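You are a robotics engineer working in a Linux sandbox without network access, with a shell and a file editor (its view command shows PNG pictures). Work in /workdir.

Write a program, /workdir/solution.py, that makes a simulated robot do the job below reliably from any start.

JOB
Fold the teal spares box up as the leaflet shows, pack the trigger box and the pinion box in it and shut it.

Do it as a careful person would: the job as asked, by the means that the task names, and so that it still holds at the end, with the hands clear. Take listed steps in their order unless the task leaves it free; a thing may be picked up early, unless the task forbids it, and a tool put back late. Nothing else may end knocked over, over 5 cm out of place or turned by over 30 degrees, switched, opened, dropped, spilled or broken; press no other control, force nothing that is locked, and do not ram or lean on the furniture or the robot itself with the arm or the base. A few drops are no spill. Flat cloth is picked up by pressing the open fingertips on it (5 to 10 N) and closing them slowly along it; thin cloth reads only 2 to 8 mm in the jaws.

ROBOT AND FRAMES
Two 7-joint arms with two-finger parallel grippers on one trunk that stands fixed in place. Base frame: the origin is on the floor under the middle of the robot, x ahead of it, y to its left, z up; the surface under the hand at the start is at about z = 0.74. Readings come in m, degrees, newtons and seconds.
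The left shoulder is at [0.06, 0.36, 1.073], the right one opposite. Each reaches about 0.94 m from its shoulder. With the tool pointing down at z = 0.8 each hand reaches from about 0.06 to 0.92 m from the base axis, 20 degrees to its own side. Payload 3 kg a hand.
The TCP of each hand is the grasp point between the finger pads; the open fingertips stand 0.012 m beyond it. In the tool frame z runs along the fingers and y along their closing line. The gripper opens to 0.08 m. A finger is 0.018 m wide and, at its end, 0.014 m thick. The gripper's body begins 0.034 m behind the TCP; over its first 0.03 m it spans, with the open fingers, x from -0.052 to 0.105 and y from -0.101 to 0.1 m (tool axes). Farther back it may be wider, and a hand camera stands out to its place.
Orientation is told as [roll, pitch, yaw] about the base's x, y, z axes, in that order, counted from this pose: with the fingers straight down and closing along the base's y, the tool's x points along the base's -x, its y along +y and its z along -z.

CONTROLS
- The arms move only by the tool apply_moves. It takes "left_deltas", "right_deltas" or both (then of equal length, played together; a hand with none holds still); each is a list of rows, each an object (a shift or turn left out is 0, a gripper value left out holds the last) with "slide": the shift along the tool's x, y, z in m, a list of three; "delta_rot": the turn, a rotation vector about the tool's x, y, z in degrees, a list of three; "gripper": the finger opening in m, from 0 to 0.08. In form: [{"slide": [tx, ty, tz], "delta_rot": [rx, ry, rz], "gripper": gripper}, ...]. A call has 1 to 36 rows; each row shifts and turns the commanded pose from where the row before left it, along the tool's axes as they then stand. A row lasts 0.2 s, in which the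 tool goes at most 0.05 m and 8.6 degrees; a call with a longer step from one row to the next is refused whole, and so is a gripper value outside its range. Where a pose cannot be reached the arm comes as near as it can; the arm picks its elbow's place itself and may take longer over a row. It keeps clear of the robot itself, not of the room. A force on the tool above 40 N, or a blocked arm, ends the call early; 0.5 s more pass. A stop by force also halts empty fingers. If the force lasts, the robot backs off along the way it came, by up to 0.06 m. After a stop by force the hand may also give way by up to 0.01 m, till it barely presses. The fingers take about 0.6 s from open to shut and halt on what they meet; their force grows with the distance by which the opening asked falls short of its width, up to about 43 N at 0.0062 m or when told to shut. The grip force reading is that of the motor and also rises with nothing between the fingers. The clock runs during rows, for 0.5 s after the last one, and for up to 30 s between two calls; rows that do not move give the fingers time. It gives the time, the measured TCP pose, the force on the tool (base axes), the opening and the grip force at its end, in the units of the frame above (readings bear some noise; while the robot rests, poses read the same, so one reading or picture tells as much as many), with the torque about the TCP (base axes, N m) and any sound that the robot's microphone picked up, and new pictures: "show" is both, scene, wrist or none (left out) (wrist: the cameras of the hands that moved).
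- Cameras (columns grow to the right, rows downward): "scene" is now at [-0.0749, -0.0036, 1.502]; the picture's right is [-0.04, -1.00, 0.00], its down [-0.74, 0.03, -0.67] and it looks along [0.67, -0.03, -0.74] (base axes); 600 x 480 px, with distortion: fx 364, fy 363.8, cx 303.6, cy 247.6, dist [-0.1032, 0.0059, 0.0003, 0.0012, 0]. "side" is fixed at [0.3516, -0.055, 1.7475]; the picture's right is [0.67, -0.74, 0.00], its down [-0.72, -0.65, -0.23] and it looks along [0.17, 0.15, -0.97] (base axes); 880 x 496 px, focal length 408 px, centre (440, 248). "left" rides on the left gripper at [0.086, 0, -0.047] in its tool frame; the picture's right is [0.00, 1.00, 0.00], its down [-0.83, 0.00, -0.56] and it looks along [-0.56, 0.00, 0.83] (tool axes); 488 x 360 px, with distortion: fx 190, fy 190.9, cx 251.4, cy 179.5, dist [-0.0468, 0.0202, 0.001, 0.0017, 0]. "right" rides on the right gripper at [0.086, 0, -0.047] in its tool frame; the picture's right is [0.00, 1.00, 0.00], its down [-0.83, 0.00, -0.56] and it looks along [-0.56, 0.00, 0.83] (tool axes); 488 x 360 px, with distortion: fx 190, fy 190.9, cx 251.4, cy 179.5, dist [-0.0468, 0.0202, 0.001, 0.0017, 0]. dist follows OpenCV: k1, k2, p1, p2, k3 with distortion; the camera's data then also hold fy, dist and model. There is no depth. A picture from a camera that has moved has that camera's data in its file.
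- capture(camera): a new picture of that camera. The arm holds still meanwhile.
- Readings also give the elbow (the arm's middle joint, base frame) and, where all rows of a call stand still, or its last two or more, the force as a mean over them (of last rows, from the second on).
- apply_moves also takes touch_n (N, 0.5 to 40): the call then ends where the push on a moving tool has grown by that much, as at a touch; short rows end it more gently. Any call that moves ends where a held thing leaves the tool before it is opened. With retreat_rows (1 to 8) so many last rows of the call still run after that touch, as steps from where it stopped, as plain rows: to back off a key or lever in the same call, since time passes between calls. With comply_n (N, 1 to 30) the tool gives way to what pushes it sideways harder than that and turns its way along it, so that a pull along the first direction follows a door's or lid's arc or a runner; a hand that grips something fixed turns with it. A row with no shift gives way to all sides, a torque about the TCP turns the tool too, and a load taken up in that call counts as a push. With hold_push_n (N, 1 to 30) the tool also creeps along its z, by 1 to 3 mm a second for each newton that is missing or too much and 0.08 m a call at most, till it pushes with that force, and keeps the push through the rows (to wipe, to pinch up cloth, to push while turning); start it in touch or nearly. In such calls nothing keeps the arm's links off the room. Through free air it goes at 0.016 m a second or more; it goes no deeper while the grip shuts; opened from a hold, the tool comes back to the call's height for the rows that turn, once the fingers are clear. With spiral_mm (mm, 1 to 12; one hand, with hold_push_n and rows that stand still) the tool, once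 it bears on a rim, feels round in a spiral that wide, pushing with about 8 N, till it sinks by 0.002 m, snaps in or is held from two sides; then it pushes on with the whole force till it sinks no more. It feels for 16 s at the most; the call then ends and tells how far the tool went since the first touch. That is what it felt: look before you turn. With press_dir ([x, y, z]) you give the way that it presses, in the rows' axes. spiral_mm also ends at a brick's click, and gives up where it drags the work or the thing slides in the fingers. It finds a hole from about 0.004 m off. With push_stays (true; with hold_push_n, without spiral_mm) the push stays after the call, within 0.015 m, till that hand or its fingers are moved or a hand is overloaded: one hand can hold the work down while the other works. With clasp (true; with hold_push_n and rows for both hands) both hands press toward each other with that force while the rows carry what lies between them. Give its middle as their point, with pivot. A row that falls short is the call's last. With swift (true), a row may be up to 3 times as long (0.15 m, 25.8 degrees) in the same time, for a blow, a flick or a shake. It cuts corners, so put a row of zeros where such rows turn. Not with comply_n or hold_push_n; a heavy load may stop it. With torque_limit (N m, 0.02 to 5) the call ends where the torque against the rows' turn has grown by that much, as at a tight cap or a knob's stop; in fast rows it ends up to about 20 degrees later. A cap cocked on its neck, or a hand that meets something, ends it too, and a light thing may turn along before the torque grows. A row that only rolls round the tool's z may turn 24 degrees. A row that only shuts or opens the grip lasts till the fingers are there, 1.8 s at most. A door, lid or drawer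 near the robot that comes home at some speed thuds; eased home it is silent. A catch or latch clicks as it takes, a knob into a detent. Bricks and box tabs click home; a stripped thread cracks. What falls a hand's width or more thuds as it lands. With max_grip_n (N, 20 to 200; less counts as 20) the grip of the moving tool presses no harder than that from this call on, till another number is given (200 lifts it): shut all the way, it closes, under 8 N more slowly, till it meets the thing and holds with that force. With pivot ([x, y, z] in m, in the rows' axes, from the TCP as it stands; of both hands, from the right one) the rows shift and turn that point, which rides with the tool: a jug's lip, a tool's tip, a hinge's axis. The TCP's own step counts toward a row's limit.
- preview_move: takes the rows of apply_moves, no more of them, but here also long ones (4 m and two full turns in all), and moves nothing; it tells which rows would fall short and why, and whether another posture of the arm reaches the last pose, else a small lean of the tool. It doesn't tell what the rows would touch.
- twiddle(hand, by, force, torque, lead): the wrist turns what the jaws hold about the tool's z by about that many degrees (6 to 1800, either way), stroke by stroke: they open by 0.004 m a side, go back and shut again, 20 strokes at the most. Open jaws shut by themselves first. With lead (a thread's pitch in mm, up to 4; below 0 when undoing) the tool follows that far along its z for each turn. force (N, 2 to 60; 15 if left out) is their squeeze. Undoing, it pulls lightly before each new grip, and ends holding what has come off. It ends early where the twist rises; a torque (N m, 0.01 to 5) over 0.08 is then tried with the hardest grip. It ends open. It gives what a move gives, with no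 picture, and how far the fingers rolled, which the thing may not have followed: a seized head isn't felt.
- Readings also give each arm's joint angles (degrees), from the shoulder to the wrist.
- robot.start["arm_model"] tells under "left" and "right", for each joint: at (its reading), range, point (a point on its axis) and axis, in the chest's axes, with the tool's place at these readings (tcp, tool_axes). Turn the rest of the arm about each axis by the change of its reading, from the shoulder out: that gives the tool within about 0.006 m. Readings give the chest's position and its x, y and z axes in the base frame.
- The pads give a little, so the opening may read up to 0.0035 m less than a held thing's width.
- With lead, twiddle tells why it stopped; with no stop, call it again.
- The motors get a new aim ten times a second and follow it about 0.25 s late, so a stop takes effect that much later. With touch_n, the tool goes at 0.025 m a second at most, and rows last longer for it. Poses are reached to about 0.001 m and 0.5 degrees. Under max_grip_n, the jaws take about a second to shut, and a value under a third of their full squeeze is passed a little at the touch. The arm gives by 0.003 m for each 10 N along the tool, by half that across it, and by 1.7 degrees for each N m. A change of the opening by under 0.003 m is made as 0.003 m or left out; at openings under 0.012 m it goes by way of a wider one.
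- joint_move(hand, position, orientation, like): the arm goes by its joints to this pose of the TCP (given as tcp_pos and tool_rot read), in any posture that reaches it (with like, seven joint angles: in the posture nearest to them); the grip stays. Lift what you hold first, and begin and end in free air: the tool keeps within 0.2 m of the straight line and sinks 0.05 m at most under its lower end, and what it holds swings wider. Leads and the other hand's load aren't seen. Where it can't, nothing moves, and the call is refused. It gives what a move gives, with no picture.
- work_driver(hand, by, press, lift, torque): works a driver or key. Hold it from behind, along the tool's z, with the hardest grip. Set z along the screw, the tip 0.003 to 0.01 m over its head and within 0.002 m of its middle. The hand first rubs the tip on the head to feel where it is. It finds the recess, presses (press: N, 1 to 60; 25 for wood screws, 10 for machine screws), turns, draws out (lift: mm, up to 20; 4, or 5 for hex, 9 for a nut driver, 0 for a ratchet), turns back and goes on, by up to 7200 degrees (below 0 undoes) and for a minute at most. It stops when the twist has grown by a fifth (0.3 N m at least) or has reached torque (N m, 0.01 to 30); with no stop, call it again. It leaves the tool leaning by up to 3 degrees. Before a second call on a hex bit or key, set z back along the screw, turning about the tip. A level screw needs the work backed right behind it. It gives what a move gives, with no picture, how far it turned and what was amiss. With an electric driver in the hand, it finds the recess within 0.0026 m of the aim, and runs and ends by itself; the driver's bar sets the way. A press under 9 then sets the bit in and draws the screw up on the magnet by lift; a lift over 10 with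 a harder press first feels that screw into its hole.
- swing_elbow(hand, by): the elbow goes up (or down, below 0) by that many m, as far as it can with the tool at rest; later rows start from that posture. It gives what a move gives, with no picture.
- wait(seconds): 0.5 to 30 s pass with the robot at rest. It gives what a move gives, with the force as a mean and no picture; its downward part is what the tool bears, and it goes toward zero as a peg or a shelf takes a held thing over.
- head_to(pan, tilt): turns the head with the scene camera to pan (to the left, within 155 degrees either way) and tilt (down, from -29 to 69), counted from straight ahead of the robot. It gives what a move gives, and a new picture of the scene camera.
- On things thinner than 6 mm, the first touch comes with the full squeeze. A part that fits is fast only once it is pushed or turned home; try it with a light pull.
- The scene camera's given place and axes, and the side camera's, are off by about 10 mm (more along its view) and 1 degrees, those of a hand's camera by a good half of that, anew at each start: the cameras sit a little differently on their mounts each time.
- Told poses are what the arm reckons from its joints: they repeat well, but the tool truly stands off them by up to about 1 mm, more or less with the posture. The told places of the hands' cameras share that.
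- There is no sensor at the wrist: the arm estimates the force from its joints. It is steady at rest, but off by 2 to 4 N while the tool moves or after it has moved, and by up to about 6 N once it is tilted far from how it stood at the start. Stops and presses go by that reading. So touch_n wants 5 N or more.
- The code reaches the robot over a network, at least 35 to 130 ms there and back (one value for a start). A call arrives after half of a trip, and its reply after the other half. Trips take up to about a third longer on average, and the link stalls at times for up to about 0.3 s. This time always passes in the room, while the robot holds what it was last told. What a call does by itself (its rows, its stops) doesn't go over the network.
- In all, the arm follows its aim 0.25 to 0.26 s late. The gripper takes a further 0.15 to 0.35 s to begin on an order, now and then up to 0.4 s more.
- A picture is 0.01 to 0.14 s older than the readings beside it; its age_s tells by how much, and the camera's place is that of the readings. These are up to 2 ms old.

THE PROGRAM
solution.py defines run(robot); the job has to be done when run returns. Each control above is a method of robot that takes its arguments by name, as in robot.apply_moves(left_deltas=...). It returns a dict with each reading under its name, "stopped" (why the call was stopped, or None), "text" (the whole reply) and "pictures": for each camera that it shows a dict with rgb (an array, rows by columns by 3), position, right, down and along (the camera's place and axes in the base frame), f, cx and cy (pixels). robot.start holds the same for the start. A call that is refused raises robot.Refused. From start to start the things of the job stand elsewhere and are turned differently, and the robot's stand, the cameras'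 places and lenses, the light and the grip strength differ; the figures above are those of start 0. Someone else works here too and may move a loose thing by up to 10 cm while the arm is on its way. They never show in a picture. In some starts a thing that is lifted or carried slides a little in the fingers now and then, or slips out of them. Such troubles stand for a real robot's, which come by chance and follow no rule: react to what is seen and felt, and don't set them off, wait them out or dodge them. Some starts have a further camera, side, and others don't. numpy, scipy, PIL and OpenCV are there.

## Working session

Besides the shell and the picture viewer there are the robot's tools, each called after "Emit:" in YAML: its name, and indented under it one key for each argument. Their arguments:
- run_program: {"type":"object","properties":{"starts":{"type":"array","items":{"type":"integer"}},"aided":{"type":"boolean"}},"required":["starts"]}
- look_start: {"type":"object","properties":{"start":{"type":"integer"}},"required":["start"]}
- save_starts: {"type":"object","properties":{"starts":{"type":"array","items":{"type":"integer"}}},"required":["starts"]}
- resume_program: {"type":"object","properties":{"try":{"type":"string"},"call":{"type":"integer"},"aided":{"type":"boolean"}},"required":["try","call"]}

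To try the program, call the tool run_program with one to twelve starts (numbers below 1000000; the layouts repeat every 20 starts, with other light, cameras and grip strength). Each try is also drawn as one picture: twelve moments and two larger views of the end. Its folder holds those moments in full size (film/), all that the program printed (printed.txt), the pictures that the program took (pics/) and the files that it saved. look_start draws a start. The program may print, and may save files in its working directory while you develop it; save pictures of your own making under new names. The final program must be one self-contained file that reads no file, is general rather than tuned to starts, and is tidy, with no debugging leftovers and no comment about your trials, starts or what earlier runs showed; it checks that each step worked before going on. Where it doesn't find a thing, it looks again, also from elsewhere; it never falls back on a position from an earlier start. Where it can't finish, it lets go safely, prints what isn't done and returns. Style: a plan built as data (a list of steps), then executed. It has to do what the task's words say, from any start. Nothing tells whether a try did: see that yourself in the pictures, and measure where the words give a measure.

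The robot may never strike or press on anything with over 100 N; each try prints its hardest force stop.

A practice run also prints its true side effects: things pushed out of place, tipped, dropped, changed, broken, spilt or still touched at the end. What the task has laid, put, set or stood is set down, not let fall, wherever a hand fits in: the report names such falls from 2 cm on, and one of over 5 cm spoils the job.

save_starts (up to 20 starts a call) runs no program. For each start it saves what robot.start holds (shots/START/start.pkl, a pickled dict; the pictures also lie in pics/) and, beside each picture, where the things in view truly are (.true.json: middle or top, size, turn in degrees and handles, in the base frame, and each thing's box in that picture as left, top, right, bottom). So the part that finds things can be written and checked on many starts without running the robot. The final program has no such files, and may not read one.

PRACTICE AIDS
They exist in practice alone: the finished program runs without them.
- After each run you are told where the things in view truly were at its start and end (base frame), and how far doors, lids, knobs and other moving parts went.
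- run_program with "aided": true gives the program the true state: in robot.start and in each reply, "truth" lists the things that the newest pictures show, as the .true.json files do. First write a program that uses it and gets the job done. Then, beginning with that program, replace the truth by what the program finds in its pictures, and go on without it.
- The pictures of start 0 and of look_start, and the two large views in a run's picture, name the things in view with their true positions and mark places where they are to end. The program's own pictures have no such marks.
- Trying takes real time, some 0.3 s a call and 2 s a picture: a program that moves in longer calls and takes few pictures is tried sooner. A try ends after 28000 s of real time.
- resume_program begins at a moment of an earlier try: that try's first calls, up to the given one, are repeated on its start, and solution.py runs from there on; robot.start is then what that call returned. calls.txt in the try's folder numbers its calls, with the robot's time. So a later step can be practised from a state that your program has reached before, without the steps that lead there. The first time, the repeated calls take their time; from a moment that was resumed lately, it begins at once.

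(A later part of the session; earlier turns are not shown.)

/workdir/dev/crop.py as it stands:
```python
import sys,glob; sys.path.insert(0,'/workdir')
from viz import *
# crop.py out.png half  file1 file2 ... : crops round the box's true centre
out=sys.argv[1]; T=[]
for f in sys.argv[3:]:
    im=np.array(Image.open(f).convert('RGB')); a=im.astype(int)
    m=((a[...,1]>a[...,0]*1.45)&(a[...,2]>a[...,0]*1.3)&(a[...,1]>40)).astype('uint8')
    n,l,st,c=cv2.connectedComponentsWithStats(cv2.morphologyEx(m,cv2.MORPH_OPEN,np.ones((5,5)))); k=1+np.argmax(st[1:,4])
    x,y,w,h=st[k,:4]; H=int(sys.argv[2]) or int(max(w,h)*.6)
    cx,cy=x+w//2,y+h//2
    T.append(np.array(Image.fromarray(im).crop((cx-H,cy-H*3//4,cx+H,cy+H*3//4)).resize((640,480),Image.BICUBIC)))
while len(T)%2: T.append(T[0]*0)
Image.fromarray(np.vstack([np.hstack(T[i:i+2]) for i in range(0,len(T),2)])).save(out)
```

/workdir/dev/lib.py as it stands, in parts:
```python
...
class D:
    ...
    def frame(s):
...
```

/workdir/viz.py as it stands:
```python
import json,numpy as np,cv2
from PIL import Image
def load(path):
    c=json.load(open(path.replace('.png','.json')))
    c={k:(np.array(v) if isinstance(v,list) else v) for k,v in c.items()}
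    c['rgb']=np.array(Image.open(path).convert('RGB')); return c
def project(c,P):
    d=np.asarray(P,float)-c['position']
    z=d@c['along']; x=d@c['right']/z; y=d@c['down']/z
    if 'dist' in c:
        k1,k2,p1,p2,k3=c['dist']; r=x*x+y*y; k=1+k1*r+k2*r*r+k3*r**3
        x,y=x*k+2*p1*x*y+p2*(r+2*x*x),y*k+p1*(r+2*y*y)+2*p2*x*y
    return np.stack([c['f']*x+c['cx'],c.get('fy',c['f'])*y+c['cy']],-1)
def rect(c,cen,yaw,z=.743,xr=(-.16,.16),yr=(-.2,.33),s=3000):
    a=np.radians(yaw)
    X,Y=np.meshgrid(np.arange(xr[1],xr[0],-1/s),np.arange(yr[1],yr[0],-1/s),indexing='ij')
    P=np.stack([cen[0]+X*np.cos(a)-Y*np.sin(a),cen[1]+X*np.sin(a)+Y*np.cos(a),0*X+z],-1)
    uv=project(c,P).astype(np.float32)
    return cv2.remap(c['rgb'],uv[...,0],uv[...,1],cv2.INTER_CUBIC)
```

View /workdir/pics/c.png

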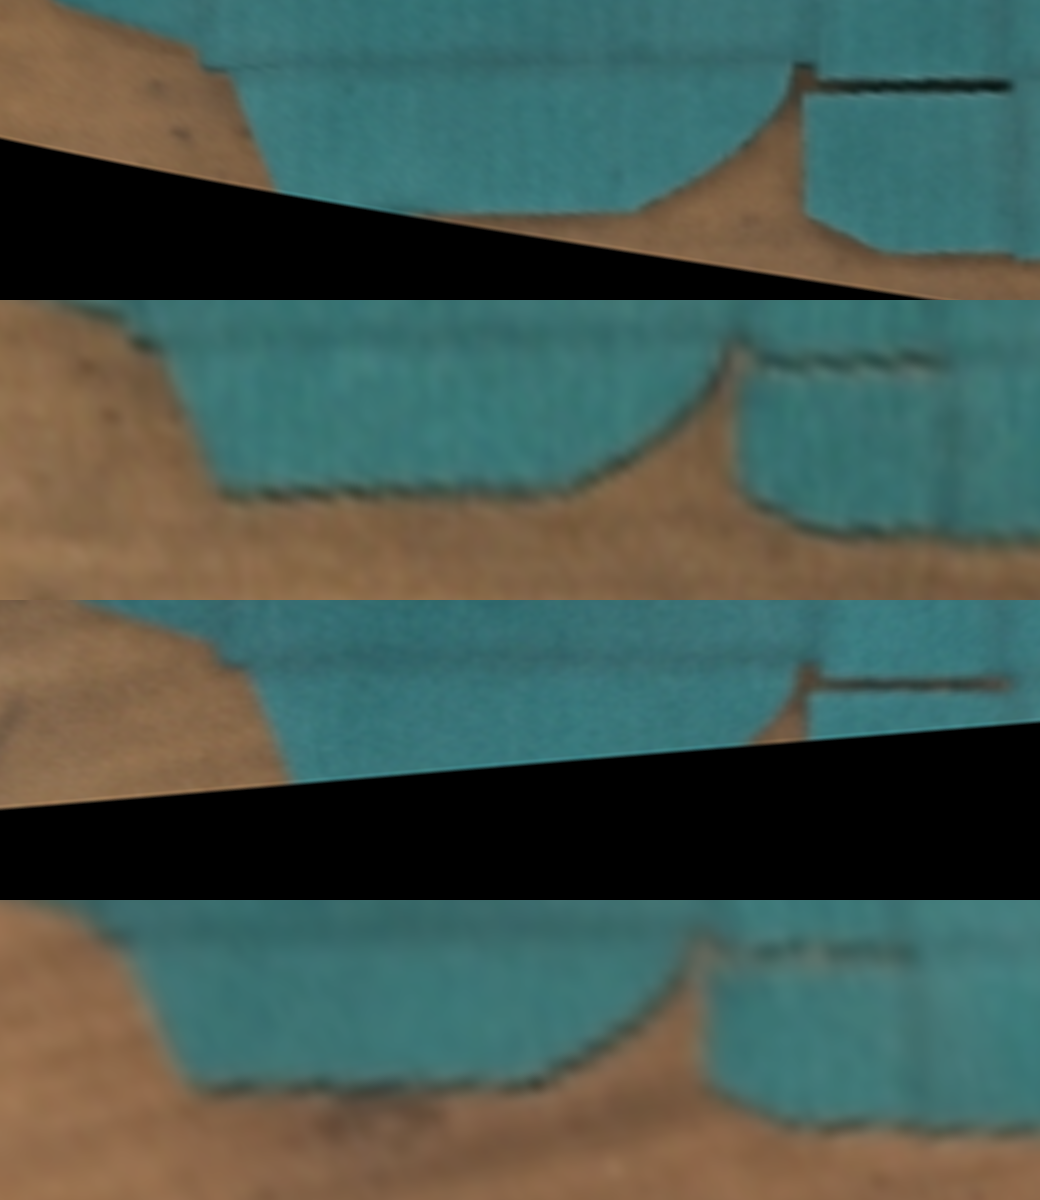

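```bash
cd /workdir; p=runs/060_start14/pics; python3 dev/crop.py pics/c.png 0 $p/308_side.png $p/315_side.png $p/324_side.png $p/325_scene.png
```

```text
(no output)
```

View /workdir/pics/c.png

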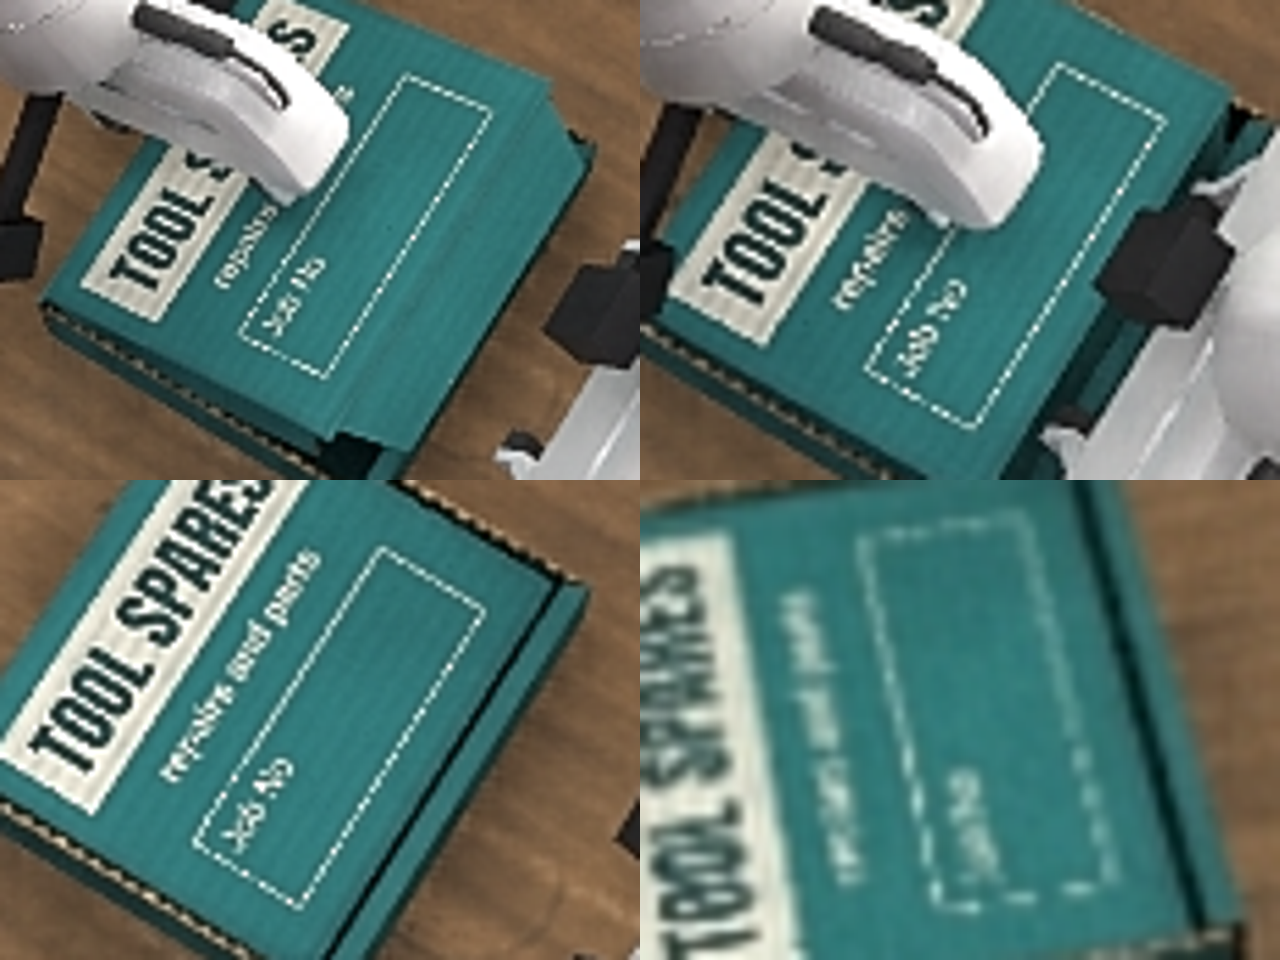

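```bash
cd /workdir; cat viz.py; python3 - <<'EOF'
import json,glob,pickle
for s in range(20):
    T={}
    for f in glob.glob(f'shots/{s}/pics/*.true.json'):
        for t in json.load(open(f))['things']: T[t['name']]=t
    st=pickle.load(open(f'shots/{s}/start.pkl','rb'))
    o=f"{s:2d} {'S' if 'side' in st['pictures'] else '-'} "
    for k in ('teal spares box','trigger box','pinion box','box leaflet'):
        t=T.get(k)
        o+=f"{k[:4]} "+(f"({t['centre'][0]:.2f},{t['centre'][1]:5.2f}) {t['yaw']:5.0f} | " if t else '      -      | ')
    print(o, [round(v) for v in st['head pan, tilt']], [round(v,2) for v in st['left_tcp_pos']],[round(v,2) for v in st['right_tcp_pos']])
print(T.keys()); print(T['trigger box']); print(T['box leaflet'])
EOF
```

```text
import json,numpy as np,cv2
from PIL import Image
def load(path):
    c=json.load(open(path.replace('.png','.json')))
    c={k:(np.array(v) if isinstance(v,list) else v) for k,v in c.items()}
    c['rgb']=np.array(Image.open(path).convert('RGB')); return c
def project(c,P):
    d=np.asarray(P,float)-c['position']
    z=d@c['along']; x=d@c['right']/z; y=d@c['down']/z
    if 'dist' in c:
        k1,k2,p1,p2,k3=c['dist']; r=x*x+y*y; k=1+k1*r+k2*r*r+k3*r**3
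        x,y=x*k+2*p1*x*y+p2*(r+2*x*x),y*k+p1*(r+2*y*y)+2*p2*x*y
    return np.stack([c['f']*x+c['cx'],c.get('fy',c['f'])*y+c['cy']],-1)
def rect(c,cen,yaw,z=.743,xr=(-.16,.16),yr=(-.2,.33),s=3000):
    a=np.radians(yaw)
    X,Y=np.meshgrid(np.arange(xr[1],xr[0],-1/s),np.arange(yr[1],yr[0],-1/s),indexing='ij')
    P=np.stack([cen[0]+X*np.cos(a)-Y*np.sin(a),cen[1]+X*np.sin(a)+Y*np.cos(a),0*X+z],-1)
    uv=project(c,P).astype(np.float32)
    return cv2.remap(c['rgb'],uv[...,0],uv[...,1],cv2.INTER_CUBIC)
 0 S teal (0.64, 0.08)    34 | trig (0.68,-0.22)   104 | pini (0.54,-0.19)   -83 | box        -      |  [-2, 48] [0.56, 0.24, 1.01] [0.63, -0.23, 1.04]
 1 S teal (0.55, 0.23)    40 | trig (0.61,-0.19)   155 | pini (0.67,-0.11)   -96 | box        -      |  [2, 50] [0.48, 0.18, 1.06] [0.55, -0.14, 1.05]
 2 S teal (0.49, 0.17)    28 | trig (0.58,-0.06)   -75 | pini (0.42,-0.13)   -20 | box        -      |  [4, 52] [0.48, 0.19, 1.03] [0.66, -0.15, 1.02]
 3 S teal (0.49, 0.15)    34 | trig (0.75,-0.10)   -35 | pini (0.63,-0.18)    55 | box        -      |  [0, 50] [0.48, 0.24, 1.07] [0.64, -0.25, 1.03]
 4 S teal (0.44, 0.15)    -6 | trig (0.65,-0.14)   145 | pini (0.56,-0.10)    27 | box  (0.77, 0.30)   -70 |  [14, 62] [0.46, 0.28, 0.98] [0.5, -0.21, 1.07]
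 5 S teal (0.45, 0.08)    -6 | trig (0.54,-0.16)    42 | pini (0.62,-0.23)    93 | box        -      |  [3, 54] [0.5, 0.17, 1.07] [0.49, -0.18, 1.06]
 6 S teal (0.48, 0.03)    12 | trig (0.50,-0.27)    10 | pini (0.54,-0.18)   118 | box  (0.80, 0.07)   -63 |  [-13, 60] [0.68, 0.15, 1.08] [0.56, -0.32, 1.03]
 7 S teal (0.46, 0.12)    20 | trig (0.72,-0.10)  -140 | pini (0.51,-0.17)  -108 | box  (0.78, 0.20)   -68 |  [2, 50] [0.59, 0.32, 1.03] [0.49, -0.22, 1.03]
 8 S teal (0.45, 0.07)   -11 | trig (0.69,-0.10)   -43 | pini (0.53,-0.20)   -24 | box  (0.79, 0.20)   -66 |  [-4, 51] [0.62, 0.29, 1.01] [0.52, -0.25, 1.0]
 9 S teal (0.47, 0.01)    -8 | trig (0.53,-0.24)    97 | pini (0.44,-0.25)   -52 | box  (0.79, 0.09)   -77 |  [4, 64] [0.58, 0.18, 1.0] [0.57, -0.38, 1.0]
10 S teal (0.46, 0.07)    15 | trig (0.65,-0.10)   157 | pini (0.53,-0.24)  -139 | box  (0.76, 0.21)   -74 |  [-7, 52] [0.53, 0.19, 0.98] [0.56, -0.29, 1.07]
11 S teal (0.51, 0.16)    -5 | trig (0.48,-0.11)   168 | pini (0.62,-0.17)    55 | box        -      |  [5, 51] [0.56, 0.36, 1.02] [0.5, -0.18, 1.04]
12 S teal (0.48, 0.10)     9 | trig (0.50,-0.17)  -168 | pini (0.65,-0.09)   -38 | box  (0.77, 0.35)   -70 |  [3, 51] [0.59, 0.2, 1.0] [0.65, -0.25, 1.05]
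13 S teal (0.52, 0.06)     1 | trig (0.41,-0.21)   143 | pini (0.59,-0.16)     9 | box  (0.81, 0.13)   -84 |  [-14, 54] [0.59, 0.13, 1.04] [0.43, -0.29, 1.01]
14 S teal (0.52, 0.09)     9 | trig (0.63,-0.31)  -109 | pini (0.62,-0.16)  -104 | box        -      |  [-5, 50] [0.5, 0.14, 1.01] [0.64, -0.25, 1.01]
15 S teal (0.50, 0.05)    13 | trig (0.59,-0.25)  -151 | pini (0.42,-0.23)    70 | box        -      |  [-6, 51] [0.41, 0.06, 1.05] [0.58, -0.35, 1.0]
16 S teal (0.48, 0.15)    25 | trig (0.71,-0.19)   167 | pini (0.54,-0.10)    35 | box  (0.83, 0.30)   -80 |  [6, 51] [0.63, 0.22, 1.02] [0.62, -0.32, 0.98]
17 S teal (0.57, 0.18)    33 | trig (0.71,-0.16)     6 | pini (0.59,-0.11)   -32 | box        -      |  [5, 48] [0.5, 0.31, 1.01] [0.59, -0.25, 0.99]
18 S teal (0.55, 0.16)    20 | trig (0.60,-0.08)   -93 | pini (0.45,-0.16)   101 | box  (0.84, 0.17)   -72 |  [0, 51] [0.61, 0.33, 1.06] [0.58, -0.22, 1.05]
19 S teal (0.58, 0.12)    -1 | trig (0.63,-0.29)     8 | pini (0.59,-0.13)   122 | box  (0.87, 0.17)   -74 |  [-3, 48] [0.56, 0.29, 1.02] [0.54, -0.19, 1.06]
dict_keys(['teal spares box', 'trigger box', 'teal spares box inside', 'pinion box', 'teal spares box lid', 'teal spares box back wall', 'teal spares box left lid wing', 'teal spares box left back ear', 'teal spares box lid flap', 'teal spares box right lid wing', 'teal spares box right back ear', 'teal spares box left side', 'teal spares box right side', 'teal spares box inner wall', 'teal spares box wall top', 'box leaflet'])
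{'name': 'trigger box', 'centre': [0.628, -0.288, 0.754], 'size': [0.075, 0.045, 0.028], 'yaw': 8.0, 'tilt': 0, 'foot_top_z': [0.74, 0.768]}
{'name': 'box leaflet', 'centre': [0.87, 0.173, 0.873], 'size': [0.42, 0.193, 0.265], 'yaw': -74.0, 'tilt': 0, 'foot_top_z': [0.74, 1.005], 'box': [98, 187, 319, 368]}
```

View /workdir/pics/lay2.png

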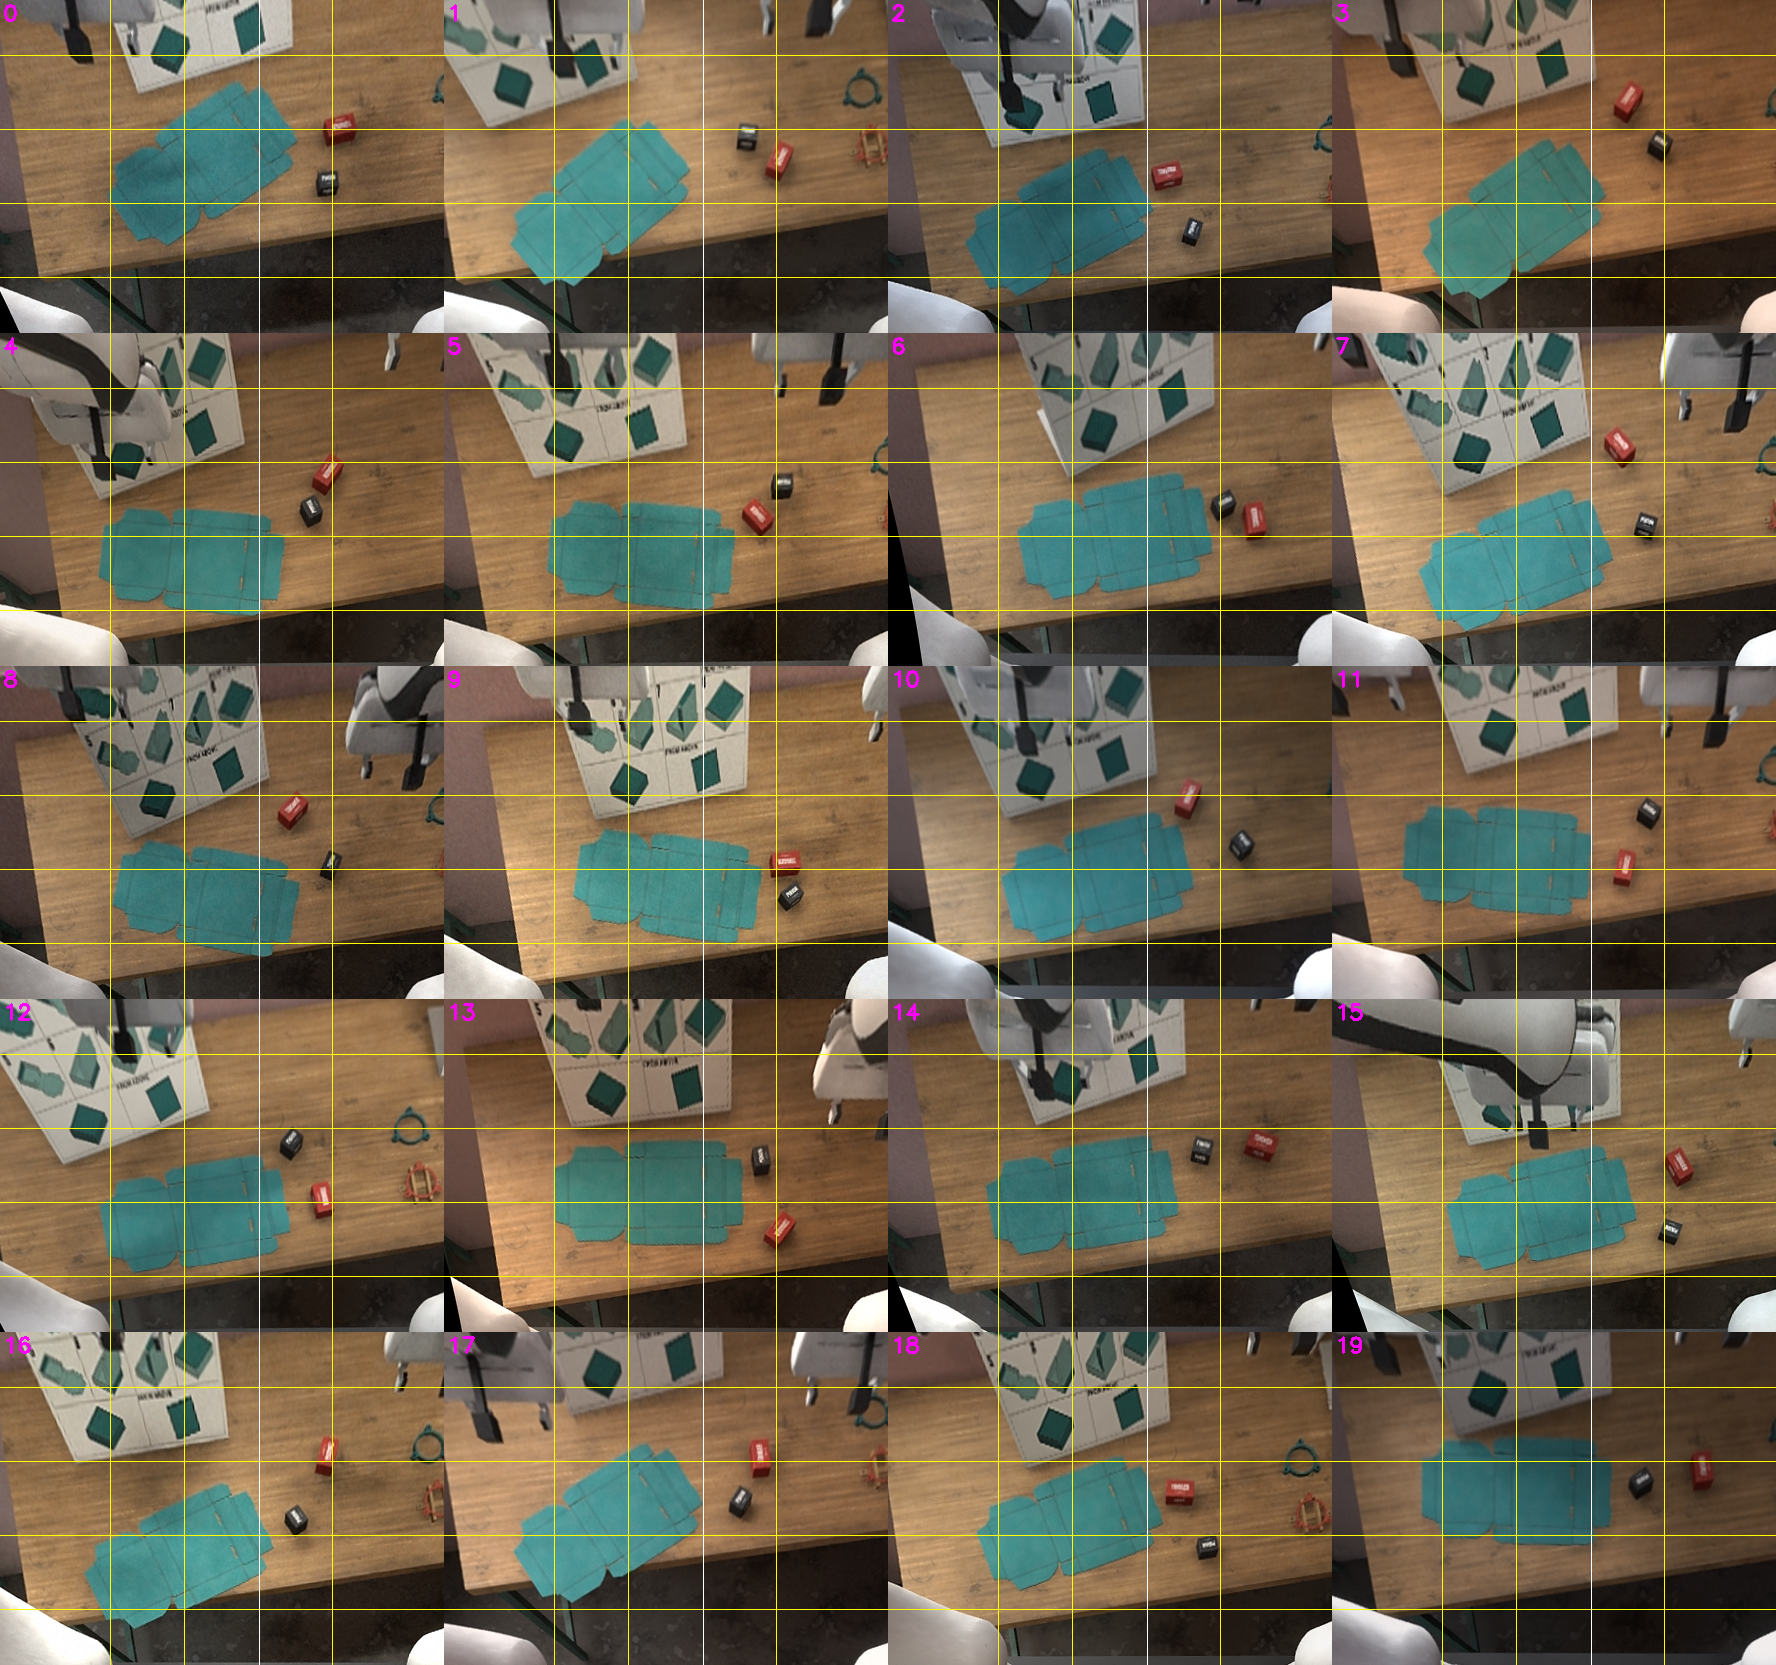

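```bash
cd /workdir; mkdir -p src; cat > src/a_head.py <<'EOF'
"""Fold the teal spares box as its leaflet shows, pack the two part boxes in it and shut it.

Lengths are in mm and angles in degrees. The hands are steered by their fingertips in the box frame: its
origin is on the bench under the middle of the box's base, y runs toward the lid (the robot's left), x runs
away from the robot and z is up. Card springs back, so every crease is bent too far and held for a while.
"""
from collections import namedtuple

import cv2
import numpy as np
from scipy.optimize import least_squares, minimize
from scipy.spatial.transform import Rotation

X, Y, Z = np.eye(3)
LEFT, RIGHT = HANDS = ('left', 'right')


class Trouble(Exception):
    """Something did not go as planned."""


def vec(*values):
    return np.array(values, float)


def sin(angle):
    return np.sin(np.radians(angle))


def cos(angle):
    return np.cos(np.radians(angle))


def turn(axis, angle=1.0):
    return Rotation.from_rotvec(np.asarray(axis, float) * angle, degrees=True).as_matrix()


def wrap(angle, period=360):
    return (angle + period / 2) % period - period / 2


def placed(points, spot):
    """Points of a thing that stands at spot = (x, y, yaw), in the frame that the spot is given in."""
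    return np.asarray(points, float) @ turn(Z, spot[2]).T + vec(spot[0], spot[1], 0)


def relative(spot, frame):
    """A spot (x, y, yaw) as seen from another one."""
    x, y, _ = turn(Z, -frame[2]) @ vec(spot[0] - frame[0], spot[1] - frame[1], 0)
    return vec(x, y, wrap(spot[2] - frame[2]))


EOF
cat > src/b_arms.py <<'EOF'
# ---------------------------------------------------------------- moving the hands

TIP = 12          # how far the fingertips stand beyond the TCP
HALF_FINGER = 9   # half the width of a finger
THICK_FINGER = 14
FINGERS_DOWN = np.diag([-1.0, 1.0, -1.0])

Pose = namedtuple('Pose', 'at rot gap', defaults=(None, None, None))
STILL = Pose()


def tool(camera, lean=0, toward=None):
    """Fingers down with the hand camera on the given side; the wrist leans to that side, or to another."""
    upright = np.stack([camera, np.cross(-Z, camera), -Z], axis=1)
    return turn(np.cross(Z, camera if toward is None else toward), lean) @ upright


def arm_chain(model, joints):
    """TCP, tool axes and joint places of an arm, in the chest's frame (m)."""
    rot, shift, places = np.eye(3), np.zeros(3), []
    for axis, point, change in zip(model['axis'], model['point'], np.asarray(joints) - model['at']):
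        places.append(rot @ point + shift)
        joint = turn(axis, change)
        shift, rot = shift + rot @ (point - joint @ point), rot @ joint
    return rot @ model['tcp'] + shift, rot @ np.transpose(model['tool_axes']), places


def elbow_swing(places):
    """How far the elbow is swung outward from straight above the line from shoulder to wrist."""
    line = (places[4] - places[0]) / np.linalg.norm(places[4] - places[0])
    out, up = np.cross(Z, line) * np.sign(places[0][1]), Z - line * line[2]
    elbow = places[3] - places[0]
    return np.degrees(np.arctan2(elbow @ out, elbow @ up))


def posture(model, tcp, rot, swing):
    """Joint angles for a pose with the elbow swung out, which lets the two wrists work close together."""
    def misfit(joints):
        at, axes, places = arm_chain(model, joints)
        twist = Rotation.from_matrix(axes @ rot.T).as_rotvec(degrees=True)
        return np.r_[(at - tcp) * 1000, twist * 3, (elbow_swing(places) - swing) * 0.3]

    low, high = np.array(model['range'], float).T
    low[1] = 0
    fits = [least_squares(misfit, [-20, 55, 65, 115, -65, 55, roll], bounds=(low + 4, high - 4), max_nfev=40)
            for roll in (-130, 40)]
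    return min(fits, key=lambda fit: fit.cost + 1e-5 * abs(fit.x[6] + 45)).x


class Arms:
    """Turns fingertip poses in a frame on the bench into the robot's calls."""

    def __init__(self, robot):
        self.robot, self.state = robot, robot.start
        self.bench = 740.0
        self.frame = vec(0, 0, 0)
        self.aim = {hand: self.measured(hand) for hand in HANDS}

    def to_base(self, at, rot):
        return placed(at, self.frame) + Z * self.bench, turn(Z, self.frame[2]) @ rot

    def from_base(self, at, rot):
        back = turn(Z, -self.frame[2])
        return Pose(back @ (at - vec(self.frame[0], self.frame[1], self.bench)), back @ rot)

    def measured(self, hand):
        rot = Rotation.from_euler('xyz', self.state[hand + '_tool_rot'], degrees=True).as_matrix() @ FINGERS_DOWN
        return vec(*self.state[hand + '_tcp_pos']) * 1000 + rot[:, 2] * TIP, rot

    def pose(self, hand):
        return self.from_base(*self.measured(hand))

    def gap(self, hand):
        return self.state[hand + '_opening'] * 1000

    def force(self, hand):
        return turn(Z, -self.frame[2]) @ self.state[hand + '_wrist_force']

    def take_as_aim(self, hand):
        self.aim[hand] = self.measured(hand)

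    def rows(self, hand, poses, step):
        """Rows that lead through the poses, each with the aim that it leaves behind."""
        at, rot = self.from_base(*self.aim[hand])[:2]
        rows = []
        for pose in poses:
            goal = at if pose.at is None else vec(*pose.at)
            twist = Rotation.from_matrix(rot.T @ (rot if pose.rot is None else pose.rot)).as_rotvec(degrees=True)
            angle = np.linalg.norm(twist)
            count = int(np.ceil(max((np.linalg.norm(goal - at) + TIP * np.radians(angle)) / step, angle / 8, 1)))
            shift = (goal - at) / count
            for _ in range(count):
                new_rot = rot @ turn(twist / count)
                slide = rot.T @ (shift - TIP * (new_rot[:, 2] - rot[:, 2])) / 1000
                row = {'slide': slide.tolist(), 'delta_rot': (twist / count).tolist()}
                if pose.gap is not None:
                    row['gripper'] = float(np.clip(pose.gap, 0, 80)) / 1000
                at, rot = at + shift, new_rot
                rows.append((row, self.to_base(at, rot)))
        return rows

    def play(self, paths, step=45, **options):
        """Moves the hands along their paths together. Returns 'touch' or 'slip' where one ended the move."""
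        rows = {hand: self.rows(hand, poses, step) for hand, poses in paths.items()}
        length = max(map(len, rows.values()))
        for hand_rows in rows.values():
            hand_rows += [({'slide': [0, 0, 0]}, hand_rows[-1][1])] * (length - len(hand_rows))
        for first in range(0, length, 36):
            part = {hand: hand_rows[first:first + 36] for hand, hand_rows in rows.items()}
            deltas = {hand + '_deltas': [row for row, _ in part[hand]] for hand in part}
            self.state = self.robot.apply_moves(**deltas, **options)
            stop = self.state['stopped']
            short = any(words in self.state['text'] for words in ('out of reach', 'would meet'))
            for hand in part:
                self.aim[hand] = part[hand][-1][1]
                astray = np.linalg.norm(self.aim[hand][0] - self.measured(hand)[0]) > 2.5
                if stop or short or 'hold_push_n' in options or astray and np.linalg.norm(self.force(hand)) < 6:
                    self.take_as_aim(hand)
            if stop and 'changed by as much' in stop:
                return 'touch'
            if stop and 'left the tool' in stop:
                return 'slip'
            if stop or short:
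                raise Trouble(stop or 'an arm fell short of its pose')
        return None

    def go(self, hand, *poses, **options):
        return self.play({hand: poses}, **options)

    def travel(self, hand, at, rot, swing=50):
        """Goes through free air by the joints, so that the elbow ends where it is wanted."""
        at, rot = self.to_base(at, rot)
        tcp = (at - rot[:, 2] * TIP) / 1000
        like = posture(self.robot.start['arm_model'][hand], tcp - self.state['chest position'], rot, swing)
        angles = Rotation.from_matrix(rot @ FINGERS_DOWN).as_euler('xyz', degrees=True)
        self.state = self.robot.joint_move(hand=hand, position=tcp.tolist(), orientation=angles.tolist(),
                                           like=like.tolist())
        self.aim[hand] = at, rot
        if self.state['stopped']:
            self.take_as_aim(hand)
            raise Trouble(self.state['stopped'])

    def wait(self, seconds):
        self.state = self.robot.wait(seconds=seconds)

    def touch(self, hand, at, force=6, step=2):
        """Feels its way toward a point; returns where it met something."""
        if self.go(hand, Pose(at), touch_n=force, step=step) != 'touch':
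            raise Trouble('a hand met nothing where it should have')
        return self.pose(hand).at

    def push(self, hand, force, way=-Z, rows=3, **options):
        along = self.pose(hand).rot.T @ way / np.linalg.norm(way)
        self.go(hand, *[STILL] * rows, hold_push_n=force, press_dir=along.tolist(), **options)

    def hold(self, hand, at, force, way=-Z):
        """Presses the card down at a point and keeps it so."""
        self.go(hand, Pose(at + Z * 10))
        self.touch(hand, at - Z * 8)
        self.push(hand, force, way, push_stays=True)

    def rise(self, hand, height=110):
        """Goes straight up, also out of a hold."""
        x, y, z = self.pose(hand).at
        if z < height:
            self.go(hand, Pose((x, y, height)))
            self.take_as_aim(hand)


EOF
```

```text
(no output)
```

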